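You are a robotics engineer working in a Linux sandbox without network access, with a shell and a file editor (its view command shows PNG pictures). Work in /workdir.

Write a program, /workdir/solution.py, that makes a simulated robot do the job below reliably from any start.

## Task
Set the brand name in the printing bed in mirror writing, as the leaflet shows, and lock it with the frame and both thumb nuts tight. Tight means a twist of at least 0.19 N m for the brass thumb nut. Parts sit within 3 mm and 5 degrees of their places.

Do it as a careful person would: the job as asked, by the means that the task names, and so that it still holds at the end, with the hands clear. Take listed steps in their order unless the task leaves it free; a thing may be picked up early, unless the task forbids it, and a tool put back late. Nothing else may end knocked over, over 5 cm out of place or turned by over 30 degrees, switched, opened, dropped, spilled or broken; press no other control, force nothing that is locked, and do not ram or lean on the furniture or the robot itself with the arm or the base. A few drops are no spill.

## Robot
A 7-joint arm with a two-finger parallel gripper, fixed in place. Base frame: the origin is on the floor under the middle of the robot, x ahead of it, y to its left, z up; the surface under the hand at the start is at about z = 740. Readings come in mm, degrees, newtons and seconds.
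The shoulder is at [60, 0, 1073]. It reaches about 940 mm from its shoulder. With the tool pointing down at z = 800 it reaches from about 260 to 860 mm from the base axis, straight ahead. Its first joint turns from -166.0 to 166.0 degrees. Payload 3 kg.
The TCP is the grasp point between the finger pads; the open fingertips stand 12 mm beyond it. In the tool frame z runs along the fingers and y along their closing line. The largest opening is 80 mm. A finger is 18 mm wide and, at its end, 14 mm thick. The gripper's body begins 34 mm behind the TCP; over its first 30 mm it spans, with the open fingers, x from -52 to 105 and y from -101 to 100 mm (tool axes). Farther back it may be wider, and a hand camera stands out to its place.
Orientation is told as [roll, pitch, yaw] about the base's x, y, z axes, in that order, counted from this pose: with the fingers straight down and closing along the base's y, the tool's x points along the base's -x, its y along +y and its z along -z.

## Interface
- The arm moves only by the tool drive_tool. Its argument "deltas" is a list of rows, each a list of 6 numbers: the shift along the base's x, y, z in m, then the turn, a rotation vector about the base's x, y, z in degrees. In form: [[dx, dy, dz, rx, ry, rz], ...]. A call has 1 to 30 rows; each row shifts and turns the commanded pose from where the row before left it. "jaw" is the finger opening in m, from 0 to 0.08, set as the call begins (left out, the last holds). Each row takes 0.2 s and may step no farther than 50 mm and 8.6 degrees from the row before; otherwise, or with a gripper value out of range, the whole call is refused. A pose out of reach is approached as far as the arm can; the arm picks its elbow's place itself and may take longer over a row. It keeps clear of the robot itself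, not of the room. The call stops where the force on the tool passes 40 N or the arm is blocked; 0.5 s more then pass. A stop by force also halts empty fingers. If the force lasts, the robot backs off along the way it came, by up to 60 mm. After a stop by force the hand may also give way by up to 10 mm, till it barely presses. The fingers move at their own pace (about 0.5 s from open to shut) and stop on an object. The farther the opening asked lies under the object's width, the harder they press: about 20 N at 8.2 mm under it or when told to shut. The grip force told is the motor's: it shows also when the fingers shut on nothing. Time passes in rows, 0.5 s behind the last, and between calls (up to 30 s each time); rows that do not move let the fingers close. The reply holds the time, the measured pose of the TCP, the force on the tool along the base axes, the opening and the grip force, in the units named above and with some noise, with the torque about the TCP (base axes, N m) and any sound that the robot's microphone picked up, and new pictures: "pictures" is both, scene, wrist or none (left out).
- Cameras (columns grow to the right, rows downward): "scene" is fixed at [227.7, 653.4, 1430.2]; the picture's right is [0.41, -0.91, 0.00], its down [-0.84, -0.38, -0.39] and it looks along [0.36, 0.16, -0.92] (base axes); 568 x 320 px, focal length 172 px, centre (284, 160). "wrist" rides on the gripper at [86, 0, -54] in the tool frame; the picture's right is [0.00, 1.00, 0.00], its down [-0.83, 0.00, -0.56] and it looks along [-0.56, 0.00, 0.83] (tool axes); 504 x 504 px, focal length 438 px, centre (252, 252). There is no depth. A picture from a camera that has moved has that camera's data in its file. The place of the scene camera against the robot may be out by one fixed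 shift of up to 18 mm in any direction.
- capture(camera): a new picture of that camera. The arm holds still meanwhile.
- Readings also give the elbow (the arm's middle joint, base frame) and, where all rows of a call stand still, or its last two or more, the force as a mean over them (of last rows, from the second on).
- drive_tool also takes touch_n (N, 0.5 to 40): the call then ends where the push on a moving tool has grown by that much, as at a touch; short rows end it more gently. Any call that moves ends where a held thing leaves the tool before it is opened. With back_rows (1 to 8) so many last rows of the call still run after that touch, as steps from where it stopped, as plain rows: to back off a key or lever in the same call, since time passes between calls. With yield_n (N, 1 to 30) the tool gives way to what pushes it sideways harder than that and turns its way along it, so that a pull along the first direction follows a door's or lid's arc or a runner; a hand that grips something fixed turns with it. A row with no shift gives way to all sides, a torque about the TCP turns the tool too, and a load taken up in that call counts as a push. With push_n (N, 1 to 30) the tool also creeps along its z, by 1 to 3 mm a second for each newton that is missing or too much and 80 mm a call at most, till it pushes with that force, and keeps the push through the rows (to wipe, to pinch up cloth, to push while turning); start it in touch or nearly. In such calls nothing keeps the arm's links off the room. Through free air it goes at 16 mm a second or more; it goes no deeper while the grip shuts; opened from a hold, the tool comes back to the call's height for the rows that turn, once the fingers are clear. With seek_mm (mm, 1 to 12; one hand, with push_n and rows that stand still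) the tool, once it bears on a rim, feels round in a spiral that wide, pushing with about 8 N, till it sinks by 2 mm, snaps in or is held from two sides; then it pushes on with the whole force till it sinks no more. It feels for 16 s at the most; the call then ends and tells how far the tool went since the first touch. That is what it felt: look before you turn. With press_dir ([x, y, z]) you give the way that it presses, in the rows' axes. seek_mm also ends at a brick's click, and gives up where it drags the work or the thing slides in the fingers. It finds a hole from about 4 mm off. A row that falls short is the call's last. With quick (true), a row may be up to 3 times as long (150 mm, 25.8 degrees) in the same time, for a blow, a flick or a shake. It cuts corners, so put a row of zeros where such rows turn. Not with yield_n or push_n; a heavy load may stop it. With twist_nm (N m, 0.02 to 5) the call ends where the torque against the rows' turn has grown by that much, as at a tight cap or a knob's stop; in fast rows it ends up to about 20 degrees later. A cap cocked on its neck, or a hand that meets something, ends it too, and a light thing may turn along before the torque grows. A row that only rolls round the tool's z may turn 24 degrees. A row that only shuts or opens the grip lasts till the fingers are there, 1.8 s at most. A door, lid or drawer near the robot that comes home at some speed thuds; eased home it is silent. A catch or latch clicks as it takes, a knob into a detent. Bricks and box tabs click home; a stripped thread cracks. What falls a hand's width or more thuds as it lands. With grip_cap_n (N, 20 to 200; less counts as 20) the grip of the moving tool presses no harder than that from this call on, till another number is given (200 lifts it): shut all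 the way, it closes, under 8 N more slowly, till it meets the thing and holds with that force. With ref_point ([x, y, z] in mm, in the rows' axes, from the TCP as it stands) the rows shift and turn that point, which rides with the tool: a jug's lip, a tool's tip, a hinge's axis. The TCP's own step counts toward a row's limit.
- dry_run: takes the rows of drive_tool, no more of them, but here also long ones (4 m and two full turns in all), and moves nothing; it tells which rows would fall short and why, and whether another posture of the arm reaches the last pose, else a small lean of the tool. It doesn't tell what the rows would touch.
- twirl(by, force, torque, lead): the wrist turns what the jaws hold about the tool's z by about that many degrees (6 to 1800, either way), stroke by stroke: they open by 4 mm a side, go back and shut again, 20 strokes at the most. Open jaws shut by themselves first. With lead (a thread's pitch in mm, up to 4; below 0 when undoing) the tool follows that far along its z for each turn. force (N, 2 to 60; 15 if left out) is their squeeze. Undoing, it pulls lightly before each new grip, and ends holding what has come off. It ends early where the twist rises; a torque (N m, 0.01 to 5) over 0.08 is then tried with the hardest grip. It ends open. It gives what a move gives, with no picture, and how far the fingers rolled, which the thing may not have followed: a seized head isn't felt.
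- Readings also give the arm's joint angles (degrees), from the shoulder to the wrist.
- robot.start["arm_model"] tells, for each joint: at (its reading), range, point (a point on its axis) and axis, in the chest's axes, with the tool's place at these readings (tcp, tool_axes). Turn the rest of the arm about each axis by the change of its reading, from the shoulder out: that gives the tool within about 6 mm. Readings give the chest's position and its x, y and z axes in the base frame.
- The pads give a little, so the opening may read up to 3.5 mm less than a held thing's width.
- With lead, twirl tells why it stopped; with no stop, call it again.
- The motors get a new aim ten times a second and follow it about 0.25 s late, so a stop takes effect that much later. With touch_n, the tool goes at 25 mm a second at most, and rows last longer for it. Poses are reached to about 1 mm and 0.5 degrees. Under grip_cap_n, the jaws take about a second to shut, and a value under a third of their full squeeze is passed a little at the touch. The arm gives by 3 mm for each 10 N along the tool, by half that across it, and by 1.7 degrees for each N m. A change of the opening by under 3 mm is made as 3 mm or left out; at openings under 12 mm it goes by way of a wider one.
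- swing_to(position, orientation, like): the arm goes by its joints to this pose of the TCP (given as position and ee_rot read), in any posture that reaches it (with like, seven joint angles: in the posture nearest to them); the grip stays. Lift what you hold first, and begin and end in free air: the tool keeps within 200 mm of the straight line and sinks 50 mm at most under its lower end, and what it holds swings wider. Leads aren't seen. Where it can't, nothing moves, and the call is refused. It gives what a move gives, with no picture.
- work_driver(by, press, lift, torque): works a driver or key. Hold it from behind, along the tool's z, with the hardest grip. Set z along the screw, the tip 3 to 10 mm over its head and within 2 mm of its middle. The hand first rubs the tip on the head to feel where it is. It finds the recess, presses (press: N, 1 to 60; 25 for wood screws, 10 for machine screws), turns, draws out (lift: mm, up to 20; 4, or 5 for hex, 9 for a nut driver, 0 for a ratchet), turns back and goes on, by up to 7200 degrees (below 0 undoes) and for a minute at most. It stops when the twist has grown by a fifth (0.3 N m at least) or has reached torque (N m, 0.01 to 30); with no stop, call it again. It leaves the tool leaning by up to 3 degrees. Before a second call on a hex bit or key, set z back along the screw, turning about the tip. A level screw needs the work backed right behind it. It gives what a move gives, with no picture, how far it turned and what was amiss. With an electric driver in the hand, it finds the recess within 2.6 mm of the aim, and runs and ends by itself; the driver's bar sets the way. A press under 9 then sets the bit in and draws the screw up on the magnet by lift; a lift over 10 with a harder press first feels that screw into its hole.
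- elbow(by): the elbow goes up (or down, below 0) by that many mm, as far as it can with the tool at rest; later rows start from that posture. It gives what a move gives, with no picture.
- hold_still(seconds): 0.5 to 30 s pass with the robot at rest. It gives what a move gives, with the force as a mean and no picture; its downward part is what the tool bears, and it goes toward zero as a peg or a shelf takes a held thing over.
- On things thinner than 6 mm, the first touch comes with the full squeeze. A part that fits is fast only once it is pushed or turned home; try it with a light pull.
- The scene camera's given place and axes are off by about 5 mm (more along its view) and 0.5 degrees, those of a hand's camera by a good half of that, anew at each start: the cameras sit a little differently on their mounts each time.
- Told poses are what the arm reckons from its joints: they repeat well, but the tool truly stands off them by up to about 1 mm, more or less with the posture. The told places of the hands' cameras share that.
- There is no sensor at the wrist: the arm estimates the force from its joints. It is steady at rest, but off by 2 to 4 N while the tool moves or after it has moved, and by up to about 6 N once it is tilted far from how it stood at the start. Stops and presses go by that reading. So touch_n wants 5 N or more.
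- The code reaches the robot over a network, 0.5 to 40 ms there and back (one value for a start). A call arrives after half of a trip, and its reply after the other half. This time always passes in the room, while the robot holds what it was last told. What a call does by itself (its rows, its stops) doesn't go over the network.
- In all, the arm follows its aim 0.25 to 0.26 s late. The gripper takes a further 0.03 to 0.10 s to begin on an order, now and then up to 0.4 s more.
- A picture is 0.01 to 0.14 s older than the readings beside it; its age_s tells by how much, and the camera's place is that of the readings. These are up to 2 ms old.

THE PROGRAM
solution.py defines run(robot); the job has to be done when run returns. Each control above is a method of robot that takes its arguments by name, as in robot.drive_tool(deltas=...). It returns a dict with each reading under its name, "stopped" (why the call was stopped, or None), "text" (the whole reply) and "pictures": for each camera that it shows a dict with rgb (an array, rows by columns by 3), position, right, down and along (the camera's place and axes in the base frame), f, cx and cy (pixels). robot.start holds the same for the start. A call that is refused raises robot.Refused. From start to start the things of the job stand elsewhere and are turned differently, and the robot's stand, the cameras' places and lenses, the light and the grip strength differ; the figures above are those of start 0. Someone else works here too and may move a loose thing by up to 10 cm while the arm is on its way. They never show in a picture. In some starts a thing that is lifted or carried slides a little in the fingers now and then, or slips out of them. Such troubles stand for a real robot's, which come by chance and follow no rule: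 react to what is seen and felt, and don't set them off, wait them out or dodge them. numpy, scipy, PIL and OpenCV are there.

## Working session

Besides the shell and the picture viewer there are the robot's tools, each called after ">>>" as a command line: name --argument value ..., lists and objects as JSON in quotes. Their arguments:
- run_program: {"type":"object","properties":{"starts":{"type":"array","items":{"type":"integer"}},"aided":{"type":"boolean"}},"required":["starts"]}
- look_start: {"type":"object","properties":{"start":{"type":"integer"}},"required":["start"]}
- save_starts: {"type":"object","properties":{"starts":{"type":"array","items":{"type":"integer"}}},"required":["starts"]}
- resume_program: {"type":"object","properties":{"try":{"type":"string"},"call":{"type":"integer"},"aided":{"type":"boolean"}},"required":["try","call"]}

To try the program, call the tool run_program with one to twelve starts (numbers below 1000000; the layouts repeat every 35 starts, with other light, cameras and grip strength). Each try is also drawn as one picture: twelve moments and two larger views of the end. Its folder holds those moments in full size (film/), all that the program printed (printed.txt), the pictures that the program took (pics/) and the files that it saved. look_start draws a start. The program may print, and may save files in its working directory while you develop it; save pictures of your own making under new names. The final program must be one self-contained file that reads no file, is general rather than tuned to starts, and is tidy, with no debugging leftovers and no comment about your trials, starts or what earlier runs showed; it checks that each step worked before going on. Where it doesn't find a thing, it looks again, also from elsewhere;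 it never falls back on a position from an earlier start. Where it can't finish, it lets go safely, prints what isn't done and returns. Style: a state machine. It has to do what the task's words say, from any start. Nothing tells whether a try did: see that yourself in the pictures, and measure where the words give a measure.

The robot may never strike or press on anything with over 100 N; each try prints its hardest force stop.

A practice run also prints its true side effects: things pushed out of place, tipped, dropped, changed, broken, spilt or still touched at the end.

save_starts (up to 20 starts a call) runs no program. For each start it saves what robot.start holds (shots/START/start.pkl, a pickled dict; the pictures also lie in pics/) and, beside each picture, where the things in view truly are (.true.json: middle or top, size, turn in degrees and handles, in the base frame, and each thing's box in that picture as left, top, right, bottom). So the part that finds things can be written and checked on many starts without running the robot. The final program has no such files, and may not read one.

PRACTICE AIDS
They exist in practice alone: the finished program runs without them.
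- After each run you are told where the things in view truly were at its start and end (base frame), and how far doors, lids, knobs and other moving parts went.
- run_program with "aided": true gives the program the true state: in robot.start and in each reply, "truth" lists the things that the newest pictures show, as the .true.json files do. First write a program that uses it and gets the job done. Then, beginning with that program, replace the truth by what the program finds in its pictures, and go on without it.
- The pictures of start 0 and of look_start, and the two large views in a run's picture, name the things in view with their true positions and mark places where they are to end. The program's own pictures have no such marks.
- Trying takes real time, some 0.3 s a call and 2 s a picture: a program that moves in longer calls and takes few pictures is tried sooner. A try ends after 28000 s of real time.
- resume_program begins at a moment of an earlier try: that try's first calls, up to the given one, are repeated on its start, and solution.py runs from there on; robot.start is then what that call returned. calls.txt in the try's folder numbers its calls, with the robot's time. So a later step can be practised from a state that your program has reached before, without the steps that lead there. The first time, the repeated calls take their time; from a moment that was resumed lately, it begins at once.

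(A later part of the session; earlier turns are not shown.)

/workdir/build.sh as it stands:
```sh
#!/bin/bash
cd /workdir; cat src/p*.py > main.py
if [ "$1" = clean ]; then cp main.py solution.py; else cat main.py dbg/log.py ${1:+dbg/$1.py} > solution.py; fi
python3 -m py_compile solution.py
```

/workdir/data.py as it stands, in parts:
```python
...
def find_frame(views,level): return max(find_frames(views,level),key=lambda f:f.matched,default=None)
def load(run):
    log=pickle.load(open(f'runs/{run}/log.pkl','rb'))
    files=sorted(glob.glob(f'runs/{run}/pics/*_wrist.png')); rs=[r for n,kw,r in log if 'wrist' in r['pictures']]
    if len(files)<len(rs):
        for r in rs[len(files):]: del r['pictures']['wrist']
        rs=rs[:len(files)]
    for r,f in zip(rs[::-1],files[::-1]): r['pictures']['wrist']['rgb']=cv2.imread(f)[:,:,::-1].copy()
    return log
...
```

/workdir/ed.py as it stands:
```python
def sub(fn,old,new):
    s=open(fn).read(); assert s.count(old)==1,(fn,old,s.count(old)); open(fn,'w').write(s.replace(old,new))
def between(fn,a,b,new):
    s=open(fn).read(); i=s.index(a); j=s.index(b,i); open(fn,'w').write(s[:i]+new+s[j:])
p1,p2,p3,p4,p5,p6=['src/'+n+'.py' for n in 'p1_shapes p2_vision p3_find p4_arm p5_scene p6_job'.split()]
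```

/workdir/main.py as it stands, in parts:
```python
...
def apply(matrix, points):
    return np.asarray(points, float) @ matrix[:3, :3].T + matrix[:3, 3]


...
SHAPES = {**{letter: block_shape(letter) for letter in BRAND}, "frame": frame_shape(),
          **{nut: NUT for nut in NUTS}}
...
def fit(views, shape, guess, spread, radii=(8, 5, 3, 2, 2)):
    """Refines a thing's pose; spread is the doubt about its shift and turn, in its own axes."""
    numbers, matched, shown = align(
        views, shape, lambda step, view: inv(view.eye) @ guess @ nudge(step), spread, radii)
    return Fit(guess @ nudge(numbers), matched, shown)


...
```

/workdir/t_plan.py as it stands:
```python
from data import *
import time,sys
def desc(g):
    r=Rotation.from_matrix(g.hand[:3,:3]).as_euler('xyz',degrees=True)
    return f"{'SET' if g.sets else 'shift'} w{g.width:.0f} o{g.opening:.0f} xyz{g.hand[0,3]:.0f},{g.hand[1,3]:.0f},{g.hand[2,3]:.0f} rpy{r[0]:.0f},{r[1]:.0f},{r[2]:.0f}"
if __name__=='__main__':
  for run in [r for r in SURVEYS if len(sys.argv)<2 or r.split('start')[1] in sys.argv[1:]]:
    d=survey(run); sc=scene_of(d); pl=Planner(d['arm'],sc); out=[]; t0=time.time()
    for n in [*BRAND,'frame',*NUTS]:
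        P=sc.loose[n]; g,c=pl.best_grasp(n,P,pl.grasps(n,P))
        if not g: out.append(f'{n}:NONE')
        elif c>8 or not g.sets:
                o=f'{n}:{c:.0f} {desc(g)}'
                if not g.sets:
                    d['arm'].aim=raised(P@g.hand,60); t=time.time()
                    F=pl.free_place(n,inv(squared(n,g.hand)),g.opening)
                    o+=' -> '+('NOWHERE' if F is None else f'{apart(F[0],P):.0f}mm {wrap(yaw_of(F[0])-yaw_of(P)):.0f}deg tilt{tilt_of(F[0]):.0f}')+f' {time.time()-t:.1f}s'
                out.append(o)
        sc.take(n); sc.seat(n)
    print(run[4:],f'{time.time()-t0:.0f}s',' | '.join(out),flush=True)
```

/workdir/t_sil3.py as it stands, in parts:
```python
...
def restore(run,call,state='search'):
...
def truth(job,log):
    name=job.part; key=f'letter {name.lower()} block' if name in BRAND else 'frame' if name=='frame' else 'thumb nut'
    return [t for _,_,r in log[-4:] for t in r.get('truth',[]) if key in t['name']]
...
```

```bash
cd /workdir && python3 - <<'EOF'
import sys; sys.path.insert(0,'/workdir')
from ed import *
sub('data.py',"files=sorted(glob.glob(f'runs/{run}/pics/*_wrist.png'));","files=sorted(glob.glob(f'runs/{run}/pics/*_wrist.png'),key=lambda f:int(os.path.basename(f).split('_')[0]));")
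EOF
OMP_NUM_THREADS=1 timeout 560 python3 t_sil3.py 028_start31:129 028_start31:313 028_start31:344 028_start31:548 028_start31:578| cut -c1-150
cat > /tmp/a.py <<'EOF'
import sys; sys.path.insert(0,'/workdir')
from t_sil3 import *
import warnings; warnings.simplefilter('ignore')
np.set_printoptions(suppress=True)
def p(M): return np.round(np.r_[M[:3,3],Rotation.from_matrix(M[:3,:3]).as_euler('xyz',degrees=True)],1)
for run,call in [('028_start31',c) for c in (270,281,297)]:
    job,V,log=restore(run,call)
    sc=job.scene; T=[t for t in truth(job,log) if 'rest' not in t['name']]
    print(run,call,[(np.round(apply(inv(sc.bed),t['centre']),1).tolist(),t['tilt']) for t in T[-1:]])
    f=fit(V,SHAPES['frame'],sc.loose['frame'],(3,3,3,3,1,1)); print('   prev',p(inv(sc.bed)@f.pose),'%.2f %.2f'%f[1:])
    for h in (15,30,45):
        t=time.time(); f=find_frame(V,sc.table+h)
        if f: print('   h',h,p(inv(sc.bed)@f.pose),'%.2f %.2f'%f[1:],'%.1fs'%(time.time()-t))
EOF
OMP_NUM_THREADS=1 python3 /tmp/a.py
```

```text
028_start31:129 L                                           | like 0.72 tilt  91 err   0.7 dtilt    1              | [60  3 54] t90 21s
028_start31:313 A                                           | like 0.89 tilt   3 err   1.3 dtilt    3              | [48 -1 28] t0 4s
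028_start31:344 L                                           | like 0.78 tilt   1 err   1.1 dtilt    1              | [ 1  0 28] t0 23s
028_start31:548 I                                           | like 0.81 tilt  54 err  14.6 dtilt   35              | [-17   0  29] t19 17s
028_start31:578 I                                           | like 0.94 tilt   2 err   1.0 dtilt    2              | [-23  -1  28] t0 2s
028_start31 270 [([-0.1, 4.1, 36.9], 26)]
   prev [-0.3  1.  27.5 -7.   0.7 -1.2] 0.62 1.00
   h 15 [ -0.4   2.8  34.9  26.4  -0.3 178.6] 0.94 1.00 0.9s
   h 30 [ -0.4   2.8  34.9 -26.4   0.3  -1.4] 0.94 1.00 1.2s
   h 45 [ -0.4   2.8  34.9 -26.4   0.3  -1.4] 0.94 1.00 0.9s
028_start31 281 [([0.7, 1.9, 37.9], 29)]
   prev [ -0.4  -1.1  30.4 -17.2   0.2   0.1] 0.70 1.00
   h 15 [  -1.9    4.7   16.1   25.8   -0.2 -179.9] 0.60 1.00 0.9s
   h 30 [  -0.     0.4   35.9   29.9   -0.2 -179.8] 0.92 1.00 1.1s
   h 45 [  -0.     0.4   35.9   29.9   -0.2 -179.8] 0.92 1.00 0.8s
028_start31 297 [([1.5, 11.3, 36.9], 28)]
   prev [ 1.8  1.8 20.9  7.6 -0.1  0.7] 0.50 1.00
   h 15 [  1.2   9.5  34.8 -28.2  -0.    0.7] 0.98 1.00 1.0s
   h 30 [   1.2    9.5   34.8   28.2    0.  -179.3] 0.98 1.00 1.0s
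   h 45 [   1.2    9.5   34.9   28.2    0.  -179.3] 0.98 1.00 0.9s
```

```bash
cd /workdir && ./build.sh drops && OMP_NUM_THREADS=1 timeout 500 python3 t_plan.py 8 27 34 | cut -c1-200 | head -60
```

```text
start27 8s T:29 shift w36 o48 xyz3,0,27 rpy0,30,0 -> 123mm 3deg tilt0 1.1s | frame:150 shift w54 o66 xyz-119,5,15 rpy0,20,90 -> 252mm -10deg tilt0 0.6s
start34 11s A:70 shift w36 o66 xyz-5,-2,31 rpy-0,-30,24 -> 66mm -4deg tilt0 1.3s
```

>>> run_program --starts '[18,23,29,31,1,2,5,10,11,12,13,14]' --aided true

```text
start 18: the program ran to its end; ended at 1110 s after 366 calls; force stops 0; side effects: type nut1 on the floor; picture: runs/029_start18/film.png
truly, at the start (base frame, mm): letter m block middle [152.0, 723.0, 756.0], turned 178.0 degrees; letter a block middle [267.0, 501.0, 756.0], turned -104.0 degrees; letter r block middle [355.0, 444.0, 756.0], turned -64.0 degrees; letter l block middle [597.0, 361.0, 756.0], turned -66.0 degrees; letter i block middle [384.0, 506.0, 756.0], turned -30.0 degrees; letter c block middle [304.0, 764.0, 756.0], turned -66.0 degrees; letter o block middle [506.0, 306.0, 756.0], turned -49.0 degrees; letter t block middle [244.0, 575.0, 756.0], turned -164.0 degrees; locking frame middle [629.0, 528.0, 756.0], turned -43.0 degrees; brass thumb nut middle [248.0, 693.0, 747.0], turned 133.0 degrees; brass thumb nut middle [509.0, 374.0, 747.0], turned -79.0 degrees; printing bed middle [430.0, 571.0, 759.0], turned -45.0 degrees; frame rest middle [538.0, 614.0, 747.0], turned -44.0 degrees
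truly, at the end (base frame, mm): letter m block middle [484.0, 518.0, 768.0], turned -45.0 degrees; letter a block middle [464.0, 538.0, 768.0], turned -45.0 degrees; letter r block middle [447.0, 555.0, 768.0], turned -45.0 degrees; letter l block middle [431.0, 570.0, 768.0], turned -45.0 degrees; letter i block middle [420.0, 582.0, 768.0], turned -45.0 degrees; letter c block middle [407.0, 595.0, 768.0], turned -45.0 degrees; letter o block middle [391.0, 611.0, 768.0], turned 135.0 degrees; letter t block middle [374.0, 628.0, 768.0], turned -45.0 degrees; locking frame middle [430.0, 572.0, 764.0], turned 135.0 degrees; brass thumb nut middle [248.0, 693.0, 747.0], turned 133.0 degrees; printing bed middle [430.0, 571.0, 759.0], turned -45.0 degrees
Not done: first nut, second nut. Last trouble: the part 'first nut' wasn't found.
real 1212 cpu 264 calls 367

start 23: the program ran to its end; ended at 1574 s after 646 calls; force stops 1, the hardest at 40 N; side effects: none; picture: runs/029_start23/film.png
truly, at the start (base frame, mm): letter m block middle [358.0, 571.0, 756.0], turned 177.0 degrees; letter a block middle [483.0, 453.0, 756.0], turned 105.0 degrees; letter r block middle [549.0, -94.0, 756.0], turned 123.0 degrees; letter l block middle [589.0, -24.0, 756.0], turned -49.0 degrees; letter i block middle [376.0, 30.0, 756.0], turned 94.0 degrees; letter c block middle [403.0, 205.0, 756.0], turned -71.0 degrees; letter o block middle [473.0, -77.0, 756.0], turned -101.0 degrees; letter t block middle [393.0, 280.0, 756.0], turned 44.0 degrees; locking frame middle [613.0, 263.0, 756.0], turned -95.0 degrees; brass thumb nut middle [375.0, 385.0, 747.0], turned 179.0 degrees; brass thumb nut middle [704.0, -71.0, 747.0], turned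 42.0 degrees; printing bed middle [508.0, 200.0, 759.0], turned -90.0 degrees; frame rest middle [613.0, 263.0, 747.0], turned -95.0 degrees
truly, at the end (base frame, mm): letter m block middle [507.0, 124.0, 768.0], turned -91.0 degrees; letter a block middle [507.0, 152.0, 768.0], turned -91.0 degrees; letter r block middle [507.0, 176.0, 768.0], turned -91.0 degrees; letter l block middle [507.0, 198.0, 768.0], turned -91.0 degrees; letter i block middle [507.0, 214.0, 768.0], turned 89.0 degrees; letter c block middle [507.0, 232.0, 768.0], turned -91.0 degrees; letter o block middle [507.0, 255.0, 768.0], turned -91.0 degrees; letter t block middle [507.0, 278.0, 768.0], turned -91.0 degrees; locking frame middle [507.0, 199.0, 764.0], turned -90.0 degrees; brass thumb nut middle [489.0, 334.0, 780.0], turned 76.0 degrees; brass thumb nut middle [506.0, 69.0, 774.0], turned -146.0 degrees; printing bed middle [507.0, 199.0, 759.0], turned -91.0 degrees
truly, parts that move: light switch rocker turns from -7 (shut) to 7 (open) degrees: 7 at the start, 7 to 7 on the way, 7 at the end
Not done: second nut. Last trouble: the part 'second nut' wasn't found.
real 1721 cpu 233 calls 647

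start 29: the program ran to its end; ended at 1480 s after 729 calls; force stops 1, the hardest at 40 N; side effects: none; picture: runs/029_start29/film.png
truly, at the start (base frame, mm): letter m block middle [294.0, 374.0, 756.0], turned -98.0 degrees; letter a block middle [210.0, 373.0, 756.0], turned -45.0 degrees; letter r block middle [396.0, 275.0, 756.0], turned 57.0 degrees; letter l block middle [283.0, 303.0, 756.0], turned -137.0 degrees; letter i block middle [453.0, 162.0, 756.0], turned -95.0 degrees; letter c block middle [166.0, 744.0, 756.0], turned -17.0 degrees; letter o block middle [557.0, 346.0, 756.0], turned 84.0 degrees; letter t block middle [86.0, 785.0, 756.0], turned 47.0 degrees; locking frame middle [416.0, 552.0, 756.0], turned -43.0 degrees; brass thumb nut middle [519.0, 194.0, 747.0], turned 151.0 degrees
truly, at the end (base frame, mm): letter m block middle [377.0, 411.0, 768.0], turned -45.0 degrees; letter a block middle [357.0, 431.0, 768.0], turned -45.0 degrees; letter r block middle [340.0, 448.0, 768.0], turned -45.0 degrees; letter l block middle [325.0, 464.0, 768.0], turned -46.0 degrees; letter i block middle [313.0, 476.0, 768.0], turned -46.0 degrees; letter c block middle [301.0, 488.0, 768.0], turned -46.0 degrees; letter o block middle [285.0, 505.0, 768.0], turned 134.0 degrees; letter t block middle [268.0, 521.0, 768.0], turned -46.0 degrees; locking frame middle [324.0, 465.0, 764.0], turned 135.0 degrees; brass thumb nut middle [233.0, 558.0, 774.0], turned -64.0 degrees; brass thumb nut middle [415.0, 372.0, 774.0], turned -128.0 degrees; printing bed middle [324.0, 465.0, 759.0], turned -45.0 degrees; frame rest middle [416.0, 553.0, 747.0], turned -43.0 degrees; leaflet middle [558.0, 707.0, 873.0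], turned -56.0 degrees
real 1566 cpu 69 calls 730

start 31: the program ran to its end; ended at 1354 s after 662 calls; force stops 0; side effects: none; picture: runs/029_start31/film.png
truly, at the start (base frame, mm): letter m block middle [83.0, 755.0, 756.0], turned 10.0 degrees; letter a block middle [226.0, 652.0, 756.0], turned -72.0 degrees; letter r block middle [610.0, 448.0, 756.0], turned 41.0 degrees; letter l block middle [646.0, 393.0, 756.0], turned 150.0 degrees; letter i block middle [361.0, 354.0, 756.0], turned -43.0 degrees; letter c block middle [289.0, 493.0, 756.0], turned -20.0 degrees; letter o block middle [524.0, 349.0, 756.0], turned 159.0 degrees; letter t block middle [164.0, 750.0, 756.0], turned 139.0 degrees; locking frame middle [484.0, 651.0, 756.0], turned 131.0 degrees; brass thumb nut middle [692.0, 457.0, 747.0], turned -33.0 degrees; printing bed middle [394.0, 536.0, 759.0], turned -45.0 degrees
truly, at the end (base frame, mm): letter m block middle [446.0, 482.0, 768.0], turned -45.0 degrees; letter a block middle [426.0, 502.0, 768.0], turned -45.0 degrees; letter r block middle [409.0, 519.0, 768.0], turned -45.0 degrees; letter l block middle [393.0, 534.0, 768.0], turned -45.0 degrees; letter i block middle [382.0, 546.0, 768.0], turned -45.0 degrees; letter c block middle [369.0, 558.0, 768.0], turned -45.0 degrees; letter o block middle [353.0, 575.0, 768.0], turned -45.0 degrees; letter t block middle [337.0, 591.0, 768.0], turned -45.0 degrees; locking frame middle [393.0, 535.0, 764.0], turned 135.0 degrees; brass thumb nut middle [301.0, 627.0, 774.0], turned -9.0 degrees; brass thumb nut middle [484.0, 443.0, 774.0], turned 52.0 degrees; printing bed middle [392.0, 535.0, 759.0], turned -45.0 degrees; frame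 rest middle [486.0, 637.0, 747.0], turned -36.0 degrees; leaflet middle [681.0, 749.0, 873.0], turned -46.0 degrees
truly, parts that move: light switch rocker turns from -7 (shut) to 7 (open) degrees: 7 at the start, 7 to 7 on the way, 7 at the end
real 1447 cpu 62 calls 663

start 1: the program ran to its end; ended at 1703 s after 803 calls; force stops 0; side effects: none; picture: runs/029_start1/film.png
truly, at the start (base frame, mm): letter m block middle [161.0, 644.0, 756.0], turned -80.0 degrees; letter a block middle [256.0, 496.0, 756.0], turned -93.0 degrees; letter r block middle [418.0, 405.0, 756.0], turned -107.0 degrees; letter l block middle [459.0, 317.0, 756.0], turned -95.0 degrees; letter i block middle [336.0, 480.0, 756.0], turned -4.0 degrees; letter c block middle [193.0, 537.0, 756.0], turned -26.0 degrees; letter o block middle [301.0, 424.0, 756.0], turned -67.0 degrees; letter t block middle [155.0, 828.0, 756.0], turned 111.0 degrees; locking frame middle [441.0, 622.0, 756.0], turned -45.0 degrees; brass thumb nut middle [243.0, 577.0, 747.0], turned -14.0 degrees; brass thumb nut middle [662.0, 581.0, 747.0], turned -102.0 degrees
truly, at the end (base frame, mm): letter m block middle [412.0, 518.0, 768.0], turned -45.0 degrees; letter a block middle [393.0, 538.0, 768.0], turned -45.0 degrees; letter r block middle [375.0, 555.0, 768.0], turned -45.0 degrees; letter l block middle [360.0, 570.0, 768.0], turned -45.0 degrees; letter i block middle [348.0, 582.0, 768.0], turned 135.0 degrees; letter c block middle [336.0, 594.0, 768.0], turned -45.0 degrees; letter o block middle [319.0, 611.0, 768.0], turned 135.0 degrees; letter t block middle [303.0, 627.0, 768.0], turned -45.0 degrees; locking frame middle [359.0, 572.0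, 764.0], turned 135.0 degrees; brass thumb nut middle [266.0, 663.0, 774.0], turned 53.0 degrees; brass thumb nut middle [451.0, 480.0, 774.0], turned -80.0 degrees; printing bed middle [358.0, 571.0, 759.0], turned -45.0 degrees; frame rest middle [429.0, 638.0, 747.0], turned -46.0 degrees; leaflet middle [502.0, 842.0, 873.0], turned -37.0 degrees
real 1784 cpu 96 calls 804

start 2: the program ran to its end; ended at 1318 s after 662 calls; force stops 0; side effects: none; picture: runs/029_start2/film.png
truly, at the start (base frame, mm): letter m block middle [173.0, 717.0, 756.0], turned 141.0 degrees; letter a block middle [114.0, 571.0, 756.0], turned -37.0 degrees; letter r block middle [429.0, 277.0, 756.0], turned 43.0 degrees; letter l block middle [396.0, 347.0, 756.0], turned 167.0 degrees; letter i block middle [589.0, 411.0, 756.0], turned -175.0 degrees; letter c block middle [291.0, 369.0, 756.0], turned 98.0 degrees; letter o block middle [237.0, 491.0, 756.0], turned 82.0 degrees; letter t block middle [305.0, 768.0, 756.0], turned -74.0 degrees; locking frame middle [451.0, 616.0, 756.0], turned -34.0 degrees; brass thumb nut middle [245.0, 742.0, 747.0], turned 50.0 degrees; brass thumb nut middle [611.0, 495.0, 747.0], turned -90.0 degrees; printing bed middle [359.0, 501.0, 759.0], turned -45.0 degrees; pour cone middle [-16.0, 748.0, 758.0], turned -135.0 degrees
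truly, at the end (base frame, mm): letter m block middle [413.0, 446.0, 768.0], turned -46.0 degrees; letter a block middle [393.0, 466.0, 768.0], turned -46.0 degrees; letter r block middle [376.0, 483.0, 768.0], turned -46.0 degrees; letter l block middle [360.0, 498.0, 768.0], turned -46.0 degrees; letter i block middle [349.0, 510.0, 768.0], turned -46.0 degrees; letter c block middle [337.0, 523.0, 768.0], turned -46.0 degrees; letter o block middle [321.0, 540.0, 768.0], turned 134.0 degrees; letter t block middle [305.0, 556.0, 768.0], turned -46.0 degrees; locking frame middle [360.0, 500.0, 764.0], turned 134.0 degrees; brass thumb nut middle [269.0, 593.0, 774.0], turned -73.0 degrees; brass thumb nut middle [450.0, 407.0, 774.0], turned -67.0 degrees; printing bed middle [359.0, 500.0, 759.0], turned -46.0 degrees; frame rest middle [450.0, 615.0, 747.0], turned -34.0 degrees; leaflet middle [665.0, 681.0, 873.0], turned -38.0 degrees
real 1496 cpu 62 calls 663

start 5: the program ran to its end; ended at 1227 s after 625 calls; force stops 1, the hardest at 40 N; side effects: none; picture: runs/029_start5/film.png
truly, at the start (base frame, mm): letter m block middle [204.0, 693.0, 756.0], turned -136.0 degrees; letter a block middle [163.0, 732.0, 756.0], turned -51.0 degrees; letter r block middle [358.0, 457.0, 756.0], turned 169.0 degrees; letter l block middle [399.0, 369.0, 756.0], turned -98.0 degrees; letter i block middle [675.0, 416.0, 756.0], turned 157.0 degrees; letter c block middle [300.0, 509.0, 756.0], turned -88.0 degrees; letter o block middle [531.0, 338.0, 756.0], turned 143.0 degrees; letter t block middle [213.0, 815.0, 756.0], turned 41.0 degrees; locking frame middle [497.0, 610.0, 756.0], turned -30.0 degrees; brass thumb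 nut middle [102.0, 740.0, 747.0], turned -32.0 degrees; brass thumb nut middle [596.0, 451.0, 747.0], turned 121.0 degrees
truly, at the end (base frame, mm): letter m block middle [448.0, 482.0, 768.0], turned -45.0 degrees; letter a block middle [428.0, 502.0, 768.0], turned -45.0 degrees; letter r block middle [411.0, 520.0, 768.0], turned -45.0 degrees; letter l block middle [396.0, 535.0, 768.0], turned -45.0 degrees; letter i block middle [384.0, 547.0, 768.0], turned -45.0 degrees; letter c block middle [372.0, 559.0, 768.0], turned -45.0 degrees; letter o block middle [356.0, 576.0, 768.0], turned -45.0 degrees; letter t block middle [339.0, 592.0, 768.0], turned -46.0 degrees; locking frame middle [394.0, 537.0, 764.0], turned 135.0 degrees; brass thumb nut middle [303.0, 628.0, 774.0], turned 112.0 degrees; brass thumb nut middle [486.0, 444.0, 774.0], turned -170.0 degrees; printing bed middle [394.0, 536.0, 759.0], turned -45.0 degrees; frame rest middle [498.0, 611.0, 747.0], turned -30.0 degrees; leaflet middle [633.0, 764.0, 873.0], turned -48.0 degrees
real 1365 cpu 51 calls 626

start 10: the program ran to its end; ended at 1473 s after 728 calls; force stops 0; side effects: none; picture: runs/029_start10/film.png
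truly, at the start (base frame, mm): letter m block middle [140.0, 552.0, 756.0], turned -180.0 degrees; letter a block middle [225.0, 586.0, 756.0], turned -1.0 degrees; letter r block middle [584.0, 265.0, 756.0], turned -124.0 degrees; letter l block middle [604.0, 379.0, 756.0], turned -38.0 degrees; letter i block middle [680.0, 384.0, 756.0], turned -2.0 degrees; letter c block middle [140.0, 794.0, 756.0], turned 47.0 degrees; letter o block middle [388.0, 272.0, 756.0], turned 74.0 degrees; letter t block middle [291.0, 709.0, 756.0], turned 103.0 degrees; locking frame middle [470.0, 533.0, 756.0], turned -45.0 degrees; brass thumb nut middle [555.0, 340.0, 747.0], turned -172.0 degrees
truly, at the end (base frame, mm): letter m block middle [448.0, 411.0, 768.0], turned -45.0 degrees; letter a block middle [428.0, 431.0, 768.0], turned -45.0 degrees; letter r block middle [411.0, 448.0, 768.0], turned -45.0 degrees; letter l block middle [396.0, 463.0, 768.0], turned -45.0 degrees; letter i block middle [384.0, 475.0, 768.0], turned 135.0 degrees; letter c block middle [372.0, 487.0, 768.0], turned -45.0 degrees; letter o block middle [356.0, 504.0, 768.0], turned 135.0 degrees; letter t block middle [339.0, 521.0, 768.0], turned -46.0 degrees; locking frame middle [395.0, 464.0, 764.0], turned 135.0 degrees; brass thumb nut middle [303.0, 557.0, 774.0], turned 72.0 degrees; brass thumb nut middle [486.0, 372.0, 774.0], turned 175.0 degrees; printing bed middle [395.0, 465.0, 759.0], turned -45.0 degrees; frame rest middle [471.0, 534.0, 747.0], turned -45.0 degrees; leaflet middle [597.0, 677.0, 873.0], turned -47.0 degrees
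truly, parts that move: light switch rocker turns from -7 (shut) to 7 (open) degrees: 7 at the start, 7 to 7 on the way, 7 at the end
real 1676 cpu 72 calls 729

start 11: the program ran to its end; ended at 1084 s after 586 calls; force stops 0; side effects: none; picture: runs/029_start11/film.png
truly, at the start (base frame, mm): letter m block middle [270.0, 395.0, 756.0], turned 151.0 degrees; letter a block middle [184.0, 545.0, 756.0], turned -120.0 degrees; letter r block middle [377.0, 276.0, 756.0], turned -115.0 degrees; letter l block middle [604.0, 373.0, 756.0], turned 142.0 degrees; letter i block middle [662.0, 475.0, 756.0], turned -136.0 degrees; letter c block middle [168.0, 478.0, 756.0], turned 68.0 degrees; letter o block middle [494.0, 193.0, 756.0], turned 144.0 degrees; letter t block middle [97.0, 565.0, 756.0], turned 85.0 degrees; locking frame middle [456.0, 553.0, 756.0], turned -39.0 degrees; brass thumb nut middle [351.0, 372.0, 747.0], turned 99.0 degrees; brass thumb nut middle [685.0, 329.0, 747.0], turned -122.0 degrees; printing bed middle [394.0, 465.0, 759.0], turned -45.0 degrees; frame rest middle [456.0, 553.0, 747.0], turned -39.0 degrees
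truly, at the end (base frame, mm): letter m block middle [446.0, 411.0, 768.0], turned -46.0 degrees; letter a block middle [427.0, 431.0, 768.0], turned -46.0 degrees; letter r block middle [410.0, 448.0, 768.0], turned -46.0 degrees; letter l block middle [395.0, 464.0, 768.0], turned -45.0 degrees; letter i block middle [383.0, 476.0, 768.0], turned -45.0 degrees; letter c block middle [370.0, 488.0, 768.0], turned -46.0 degrees; letter o block middle [354.0, 505.0, 768.0], turned -46.0 degrees; letter t block middle [338.0, 521.0, 768.0], turned -46.0 degrees; locking frame middle [393.0, 465.0, 764.0], turned 135.0 degrees; brass thumb nut middle [302.0, 558.0, 774.0], turned -110.0 degrees; brass thumb nut middle [484.0, 372.0, 774.0], turned -136.0 degrees; printing bed middle [393.0, 465.0, 759.0], turned -45.0 degrees; frame rest middle [457.0, 554.0, 747.0], turned -40.0 degrees; leaflet middle [644.0, 722.0, 873.0], turned -48.0 degrees
truly, parts that move: light switch rocker turns from -7 (shut) to 7 (open) degrees: 7 at the start, 7 to 7 on the way, 7 at the end
real 1274 cpu 43 calls 587

start 12: the program ran to its end; ended at 2020 s after 845 calls; force stops 0; side effects: none; picture: runs/029_start12/film.png
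truly, at the start (base frame, mm): letter m block middle [88.0, 681.0, 756.0], turned 97.0 degrees; letter a block middle [228.0, 645.0, 756.0], turned -152.0 degrees; letter r block middle [520.0, 214.0, 756.0], turned 12.0 degrees; letter l block middle [600.0, 299.0, 756.0], turned 93.0 degrees; letter i block middle [379.0, 224.0, 756.0], turned 160.0 degrees; letter c block middle [180.0, 567.0, 756.0], turned -68.0 degrees; letter o block middle [337.0, 276.0, 756.0], turned -30.0 degrees; letter t block middle [68.0, 602.0, 756.0], turned 126.0 degrees; locking frame middle [440.0, 558.0, 754.0], turned -47.0 degrees; brass thumb nut middle [247.0, 393.0, 747.0], turned -83.0 degrees; brass thumb nut middle [550.0, 355.0, 747.0], turned -49.0 degrees; printing bed middle [359.0, 430.0, 759.0], turned -45.0 degrees; frame rest middle [470.0, 504.0, 747.0], turned -53.0 degrees
truly, at the end (base frame, mm): letter m block middle [412.0, 376.0, 768.0], turned -45.0 degrees; letter a block middle [393.0, 396.0, 768.0], turned -45.0 degrees; letter r block middle [375.0, 413.0, 768.0], turned -45.0 degrees; letter l block middle [360.0, 428.0, 768.0], turned -45.0 degrees; letter i block middle [349.0, 441.0, 768.0], turned -45.0 degrees; letter c block middle [336.0, 453.0, 768.0], turned -45.0 degrees; letter o block middle [319.0, 469.0, 768.0], turned 135.0 degrees; letter t block middle [303.0, 486.0, 768.0], turned -45.0 degrees; locking frame middle [360.0, 430.0, 764.0], turned 135.0 degrees; brass thumb nut middle [267.0, 522.0, 774.0], turned 137.0 degrees; brass thumb nut middle [451.0, 338.0, 774.0], turned 26.0 degrees; printing bed middle [359.0, 430.0, 759.0], turned -45.0 degrees; frame rest middle [470.0, 505.0, 747.0], turned -53.0 degrees; leaflet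 middle [564.0, 703.0, 873.0], turned -46.0 degrees
real 2097 cpu 190 calls 846

start 13: the program ran to its end; ended at 1972 s after 709 calls; force stops 1, the hardest at 40 N; side effects: none; picture: runs/029_start13/film.png
truly, at the start (base frame, mm): letter m block middle [228.0, 460.0, 756.0], turned 129.0 degrees; letter a block middle [142.0, 735.0, 756.0], turned -70.0 degrees; letter r block middle [524.0, 230.0, 756.0], turned -147.0 degrees; letter l block middle [599.0, 338.0, 756.0], turned -71.0 degrees; letter i block middle [675.0, 302.0, 756.0], turned 164.0 degrees; letter c block middle [170.0, 536.0, 756.0], turned 149.0 degrees; letter o block middle [633.0, 496.0, 756.0], turned 177.0 degrees; letter t block middle [310.0, 333.0, 756.0], turned -48.0 degrees; locking frame middle [436.0, 615.0, 754.0], turned 149.0 degrees; brass thumb nut middle [313.0, 403.0, 747.0], turned 102.0 degrees; brass thumb nut middle [597.0, 445.0, 747.0], turned 129.0 degrees; printing bed middle [395.0, 465.0, 759.0], turned -45.0 degrees; frame rest middle [479.0, 572.0, 747.0], turned -46.0 degrees
truly, at the end (base frame, mm): letter m block middle [448.0, 411.0, 768.0], turned -45.0 degrees; letter a block middle [428.0, 431.0, 768.0], turned -45.0 degrees; letter r block middle [411.0, 448.0, 768.0], turned -45.0 degrees; letter l block middle [396.0, 464.0, 768.0], turned -45.0 degrees; letter i block middle [384.0, 475.0, 768.0], turned -45.0 degrees; letter c block middle [372.0, 488.0, 768.0], turned -45.0 degrees; letter o block middle [355.0, 504.0, 768.0], turned -45.0 degrees; letter t block middle [339.0, 520.0, 768.0], turned -46.0 degrees; locking frame middle [394.0, 465.0, 764.0], turned 134.0 degrees; brass thumb nut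 middle [226.0, 489.0, 753.0], turned -143.0 degrees; brass thumb nut middle [486.0, 373.0, 774.0], turned -88.0 degrees; printing bed middle [394.0, 465.0, 759.0], turned -45.0 degrees
Not done: second nut. Last trouble: the part 'second nut' wasn't found.
real 2100 cpu 316 calls 710

start 14: the program ran to its end; ended at 1635 s after 758 calls; force stops 0; side effects: none; picture: runs/029_start14/film.png
truly, at the start (base frame, mm): letter m block middle [189.0, 554.0, 756.0], turned 70.0 degrees; letter a block middle [231.0, 472.0, 756.0], turned -170.0 degrees; letter r block middle [589.0, 343.0, 756.0], turned -140.0 degrees; letter l block middle [436.0, 284.0, 756.0], turned -4.0 degrees; letter i block middle [333.0, 358.0, 756.0], turned -137.0 degrees; letter c block middle [284.0, 395.0, 756.0], turned -15.0 degrees; letter o block middle [487.0, 333.0, 756.0], turned -166.0 degrees; letter t block middle [14.0, 757.0, 756.0], turned -141.0 degrees; locking frame middle [468.0, 535.0, 756.0], turned -38.0 degrees; brass thumb nut middle [110.0, 578.0, 747.0], turned -55.0 degrees; brass thumb nut middle [447.0, 707.0, 747.0], turned -38.0 degrees; printing bed middle [324.0, 536.0, 759.0], turned -45.0 degrees
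truly, at the end (base frame, mm): letter m block middle [378.0, 482.0, 768.0], turned -45.0 degrees; letter a block middle [358.0, 502.0, 768.0], turned -45.0 degrees; letter r block middle [340.0, 519.0, 768.0], turned -45.0 degrees; letter l block middle [325.0, 535.0, 768.0], turned -45.0 degrees; letter i block middle [314.0, 546.0, 768.0], turned -45.0 degrees; letter c block middle [301.0, 558.0, 768.0], turned -45.0 degrees; letter o block middle [285.0, 575.0, 768.0], turned -45.0 degrees; letter t block middle [269.0, 591.0, 768.0], turned -45.0 degrees; locking frame middle [325.0, 536.0, 764.0], turned -45.0 degrees; brass thumb nut middle [232.0, 628.0, 774.0], turned -19.0 degrees; brass thumb nut middle [416.0, 444.0, 774.0], turned 122.0 degrees; printing bed middle [324.0, 536.0, 759.0], turned -45.0 degrees; frame rest middle [420.0, 637.0, 747.0], turned -33.0 degrees; leaflet middle [549.0, 806.0, 873.0], turned -46.0 degrees
real 1773 cpu 109 calls 759
```

```bash
cd /workdir
for s in 23 13; do echo == $s; awk '/DROPPED second/{p=1} p' runs/029_start$s/say.txt | cut -c1-200 | grep -v -E 'stop: touch|swing_to' | head -50; done
```

```text
== 23
[588]   DROPPED second nut at (-131.9 -5.1 55.2 | -0.1 0.3 -16.4)
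[588]   !! Setback dropped on purpose
[588] RECOVER second nut t=1284
[591] INSPECT second nut t=1288
[594]     seated 2 second nut NO (0.0 -0.0 4.8 | 0.0 0.0 0.0) m0.20
[595]     seated 3 second nut NO (0.0 -0.1 2.6 | 0.0 0.0 0.0) m0.17
[596]     seated 4 second nut NO (0.0 -0.0 5.1 | 0.0 0.0 0.0) m0.19
[596] SEARCH second nut t=1308
[600]     silhouette 4 None
[600] SURVEY second nut t=1326
[611]     silhouette 11 None
[611]     loose []
[611] SURVEY second nut t=1389
[622]     silhouette 11 None
[622]     loose []
[622] SURVEY second nut t=1452
[627]   !! Setback the arm was stopped on its way
[627] RECOVER second nut t=1497
[630] INSPECT second nut t=1499
[634] SURVEY second nut t=1513
[645]     silhouette 11 None
[645]     loose []
[645] GIVE_UP second nut t=1543
[645] WITHDRAW second nut t=1543
== 13
[611]   DROPPED second nut at (-90.6 -33.9 55.4 | 0.1 -0.1 94.7)
[611]   !! Setback dropped on purpose
[611] RECOVER second nut t=1432
[614] SEARCH second nut t=1436
[618]     at (-105.5 -83.8 14.3 | 180.0 0.0 45.3) grasp (-2.6 -0.7 -0.5 | 180.0 22.5 15.0) (25.0, 37.0, 0, False) cost 96 TRUE ([-104.7, -84.7, 6.9], 86, 180) ([130.3, -0.6, 33.9], -43, 0)
[618] PICK second nut t=1454
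[623]     width 24.0 force 28.0 [1.5, 1.4, -0.8]
[623] SHIFT second nut t=1468
[628]     to (-137.9 -91.6 12.1 | -90.0 75.0 -95.0) TRUE ([-135.0, -104.0, 12.9], -98, 90) ([130.3, -0.6, 33.9], -43, 0)
[628] INSPECT second nut t=1483
[630] SEARCH second nut t=1492
[634]     at (160.2 15.2 0.3 | 0.0 0.0 45.5) TRUE ([-134.9, -104.4, 12.9], -98, 90) ([130.2, -0.5, 33.9], -43, 0)
[634] INSPECT second nut t=1510
[636] LOCATE second nut t=1517
[640]     at (160.1 15.1 0.3 | 0.0 0.0 45.4) TRUE ([-135.1, -103.9, 12.9], -98, 90) ([130.1, -0.4, 33.9], -43, 0)
[640] SEARCH second nut t=1537
[644]     silhouette 4 None
[644] SURVEY second nut t=1556
[656]     silhouette 11 like 0.74 tilt 92
[656]     loose ['second nut']
[656] SEARCH second nut t=1622
[660]     at (160.3 17.2 0.3 | 0.0 0.0 45.4) TRUE ([-135.1, -103.9, 12.9], -98, 90) ([130.1, -0.4, 33.9], -43, 0)
[660] INSPECT second nut t=1670
[662] LOCATE second nut t=1678
[666]     at (161.0 17.5 0.3 | 0.0 0.0 45.4) TRUE ([-134.5, -103.8, 12.9], -98, 90) ([130.7, -0.1, 33.9], -43, 0)
[666] SEARCH second nut t=1698
[670]     silhouette 4 None
[670] SURVEY second nut t=1716
[682]     silhouette 11 like 0.74 tilt 88
[682]     loose ['second nut']
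[682] SEARCH second nut t=1782
[686]     at (161.2 17.3 0.3 | 0.0 0.0 45.4) TRUE ([-134.5, -103.8, 12.9], -98, 90) ([130.7, -0.1, 33.9], -43, 0)
[686] INSPECT second nut t=1831
[688] LOCATE second nut t=1838
[692]     at (161.0 16.8 0.3 | 0.0 0.0 45.4) TRUE ([-134.7, -104.2, 12.9], -98, 90) ([130.5, -0.7, 33.9], -43, 0)
[692] SEARCH second nut t=1858
[696]     silhouette 4 None
[696] SURVEY second nut t=1876
[708]     silhouette 11 like 0.78 tilt 89
[708]     loose ['second nut']
[708] GIVE_UP second nut t=1942
[708] WITHDRAW second nut t=1942
```

```bash
cd /workdir && for s in 12 1 14 10 29 2 31 5 11; do echo == $s; grep -E '!!|DROPPED|NO|stop: [^t]|silh' runs/029_start$s/say.txt | grep -v 'on purpose' | cut -c1-150 | awk '{printf "%s ; ", $0} END{print ""}' | sed -E 's/ +/ /g; s/\([^)]*\)//g' | cut -c1-1800; done
```

```text
== 12
[45] DROPPED M at  ; [52] silhouette 4 like 1.10 tilt 1 ; [88] !! Setback the part 'A' isn't where it was ; [121] DROPPED R at  ; [124] stop: stopped in row 7: the held thing left the tool; the commanded pose is now the measured one [372.8, 415.7, 821.5] [0.5, -0.3, 0.3] 0.0 ; [124] !! Setback the arm was stopped on its way ; [129] seated 2 R NO  m0.05 ; [130] seated 3 R NO  m0.03 ; [131] seated 4 R NO  m0.04 ; [135] silhouette 4 like 0.97 tilt 96 ; [151] silhouette 4 like 0.90 tilt 93 ; [171] stop: stopped in row 17: the held thing left the tool; the commanded pose is now the measured one [324.0, 427.2, 822.3] [-0.2, -1.3, -0.2] 0 ; [171] !! Setback the arm was stopped on its way ; [178] silhouette 4 like 0.91 tilt 92 ; [344] stop: stopped in row 5: the held thing left the tool; the commanded pose is now the measured one [428.7, 568.4, 826.3] [-0.9, -0.6, 0.8] 0.0 ; [344] !! Setback the part 'frame' wasn't lifted ; [359] DROPPED frame at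  ; [405] DROPPED first nut at  ; [412] silhouette 4 like 0.86 tilt 1 ; [593] DROPPED second nut at  ; [603] !! Setback the hand met something over the part 'second nut' ; [637] silhouette 4 None ; [649] silhouette 11 like 1.03 tilt 86 ; [663] silhouette 4 None ; [683] silhouette 4 like 0.80 tilt 90 ; 
== 1
[47] !! Setback the part 'A' isn't where it was ; [66] DROPPED A at  ; [73] silhouette 4 like 0.87 tilt 102 ; [78] stop: stopped in row 4: the held thing left the tool; the commanded pose is now the measured one [319.7, 503.4, 828.9] [-1.0, 1.0, -1.1] 0.0 ; [78] !! Setback the part 'A' wasn't lifted ; [85] silhouette 4 like 0.92 tilt 91 ; [222] DROPPED O at  ; [229] silhouette 4 like 0.89 tilt 92 ; [272] stop: stopped in row 5: the held thing left the tool; the commanded pose is now the measured one [141.8, 754.6, 806.7] [-0.1, 1.3, -1.4] 0.0 ; [272] !! Setback the part 'T' wasn't put down ; [316] DROPPED frame at  ; [383] DROPPED first nut at  ; [390] silhouette 4 like 0.87 tilt 93 ; [393] !! Setback the hand met something over the part 'first nut' ; [400] silhouette 4 like 0.86 tilt 91 ; [403] !! Setback the hand met something over the part 'first nut' ; [410] silhouette 4 like 0.87 tilt 90 ; [414] !! Setback the hand met something over the part 'first nut' ; [421] silhouette 4 like 0.85 tilt 93 ; [425] !! Setback the hand met something over the part 'first nut' ; [432] silhouette 4 like 0.85 tilt 92 ; [449] silhouette 4 like 0.88 tilt 91 ; [635] DROPPED second nut at  ; [642] silhouette 4 like 0.75 tilt 1 ; 
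== 14
[33] DROPPED M at  ; [40] silhouette 4 like 0.98 tilt 72 ; [135] DROPPED L at  ; [141] seated 2 L NO  m0.00 ; [142] seated 3 L NO  m0.00 ; [143] seated 4 L NO  m0.00 ; [147] silhouette 4 like 0.97 tilt 92 ; [150] !! Setback the hand met something over the part 'L' ; [157] silhouette 4 like 0.96 tilt 91 ; [173] silhouette 4 like 0.86 tilt 90 ; [265] !! Setback the part 'T' wasn't gripped ; [307] DROPPED frame at  ; [374] DROPPED first nut at  ; [380] seated 2 first nut NO  m0.24 ; [381] seated 3 first nut NO  m0.28 ; [382] seated 4 first nut NO  m0.30 ; [569] DROPPED second nut at  ; [574] seated 2 second nut NO  m0.35 ; [575] seated 3 second nut NO  m0.31 ; [576] seated 4 second nut NO  m0.30 ; [597] silhouette 4 like 0.78 tilt 90 ; 
== 10
[36] DROPPED M at  ; [42] seated 2 M NO  m0.48 ; [43] seated 3 M NO  m0.50 ; [44] seated 4 M NO  m0.54 ; [48] silhouette 4 like 1.10 tilt 17 ; [235] DROPPED T at  ; [240] seated 2 T NO  m0.63 ; [241] seated 3 T NO  m0.80 ; [242] seated 4 T NO  m0.78 ; [246] silhouette 4 like 0.96 tilt 15 ; [293] DROPPED frame at  ; [340] DROPPED first nut at  ; [363] silhouette 4 like 0.93 tilt 95 ; [543] DROPPED second nut at  ; [550] silhouette 4 like 0.79 tilt 1 ; 
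== 29
[33] !! Setback the part 'M' wasn't gripped ; [71] DROPPED A at  ; [78] silhouette 4 like 0.92 tilt 177 ; [95] silhouette 4 like 0.87 tilt 101 ; [218] DROPPED O at  ; [223] seated 2 O NO  m0.00 ; [224] seated 3 O NO  m0.00 ; [225] seated 4 O NO  m0.00 ; [229] silhouette 4 like 0.97 tilt 91 ; [306] DROPPED frame at  ; [331] stop: stopped in row 1: the force on the tool passed its limit at 40 N ; the c [136.6, 482.8, 752.6] [ ; [331] !! Setback the part 'frame' wasn't gripped ; [369] DROPPED first nut at  ; [563] DROPPED second nut at  ; 
== 2
[71] DROPPED R at  ; [194] DROPPED T at  ; [201] silhouette 4 like 0.96 tilt 2 ; [241] DROPPED frame at  ; [286] DROPPED first nut at  ; [447] DROPPED second nut at  ; [502] silhouette 4 like 0.83 tilt 92 ; 
== 31
[67] DROPPED A at  ; [74] silhouette 4 like 1.07 tilt 1 ; [127] DROPPED L at  ; [237] DROPPED frame at  ; [242] seated 2 L NO  m0.54 ; [242] seated 2 frame NO  m0.65 ; [243] seated 3 L NO  m0.62 ; [243] seated 3 frame NO  m0.61 ; [244] seated 4 L NO  m0.61 ; [244] seated 4 frame NO  m0.66 ; [288] DROPPED first nut at  ; [461] DROPPED second nut at  ; [500] silhouette 4 like 0.89 tilt 93 ; 
== 5
[32] DROPPED M at  ; [114] DROPPED C at  ; [121] silhouette 4 like 0.89 tilt 89 ; [218] DROPPED frame at  ; [263] DROPPED first nut at  ; [375] stop: stopped in row 9: the force on the tool passed its limit at 40 N ; the c [486.3, 444.9, 783.3] [ ; [438] DROPPED second nut at  ; [462] silhouette 4 like 0.85 tilt 89 ; 
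== 11
[50] DROPPED A at  ; [142] DROPPED O at  ; [193] DROPPED frame at  ; [240] DROPPED first nut at  ; [422] DROPPED second nut at  ; [429] silhouette 4 like 1.07 tilt 33 ; 
```

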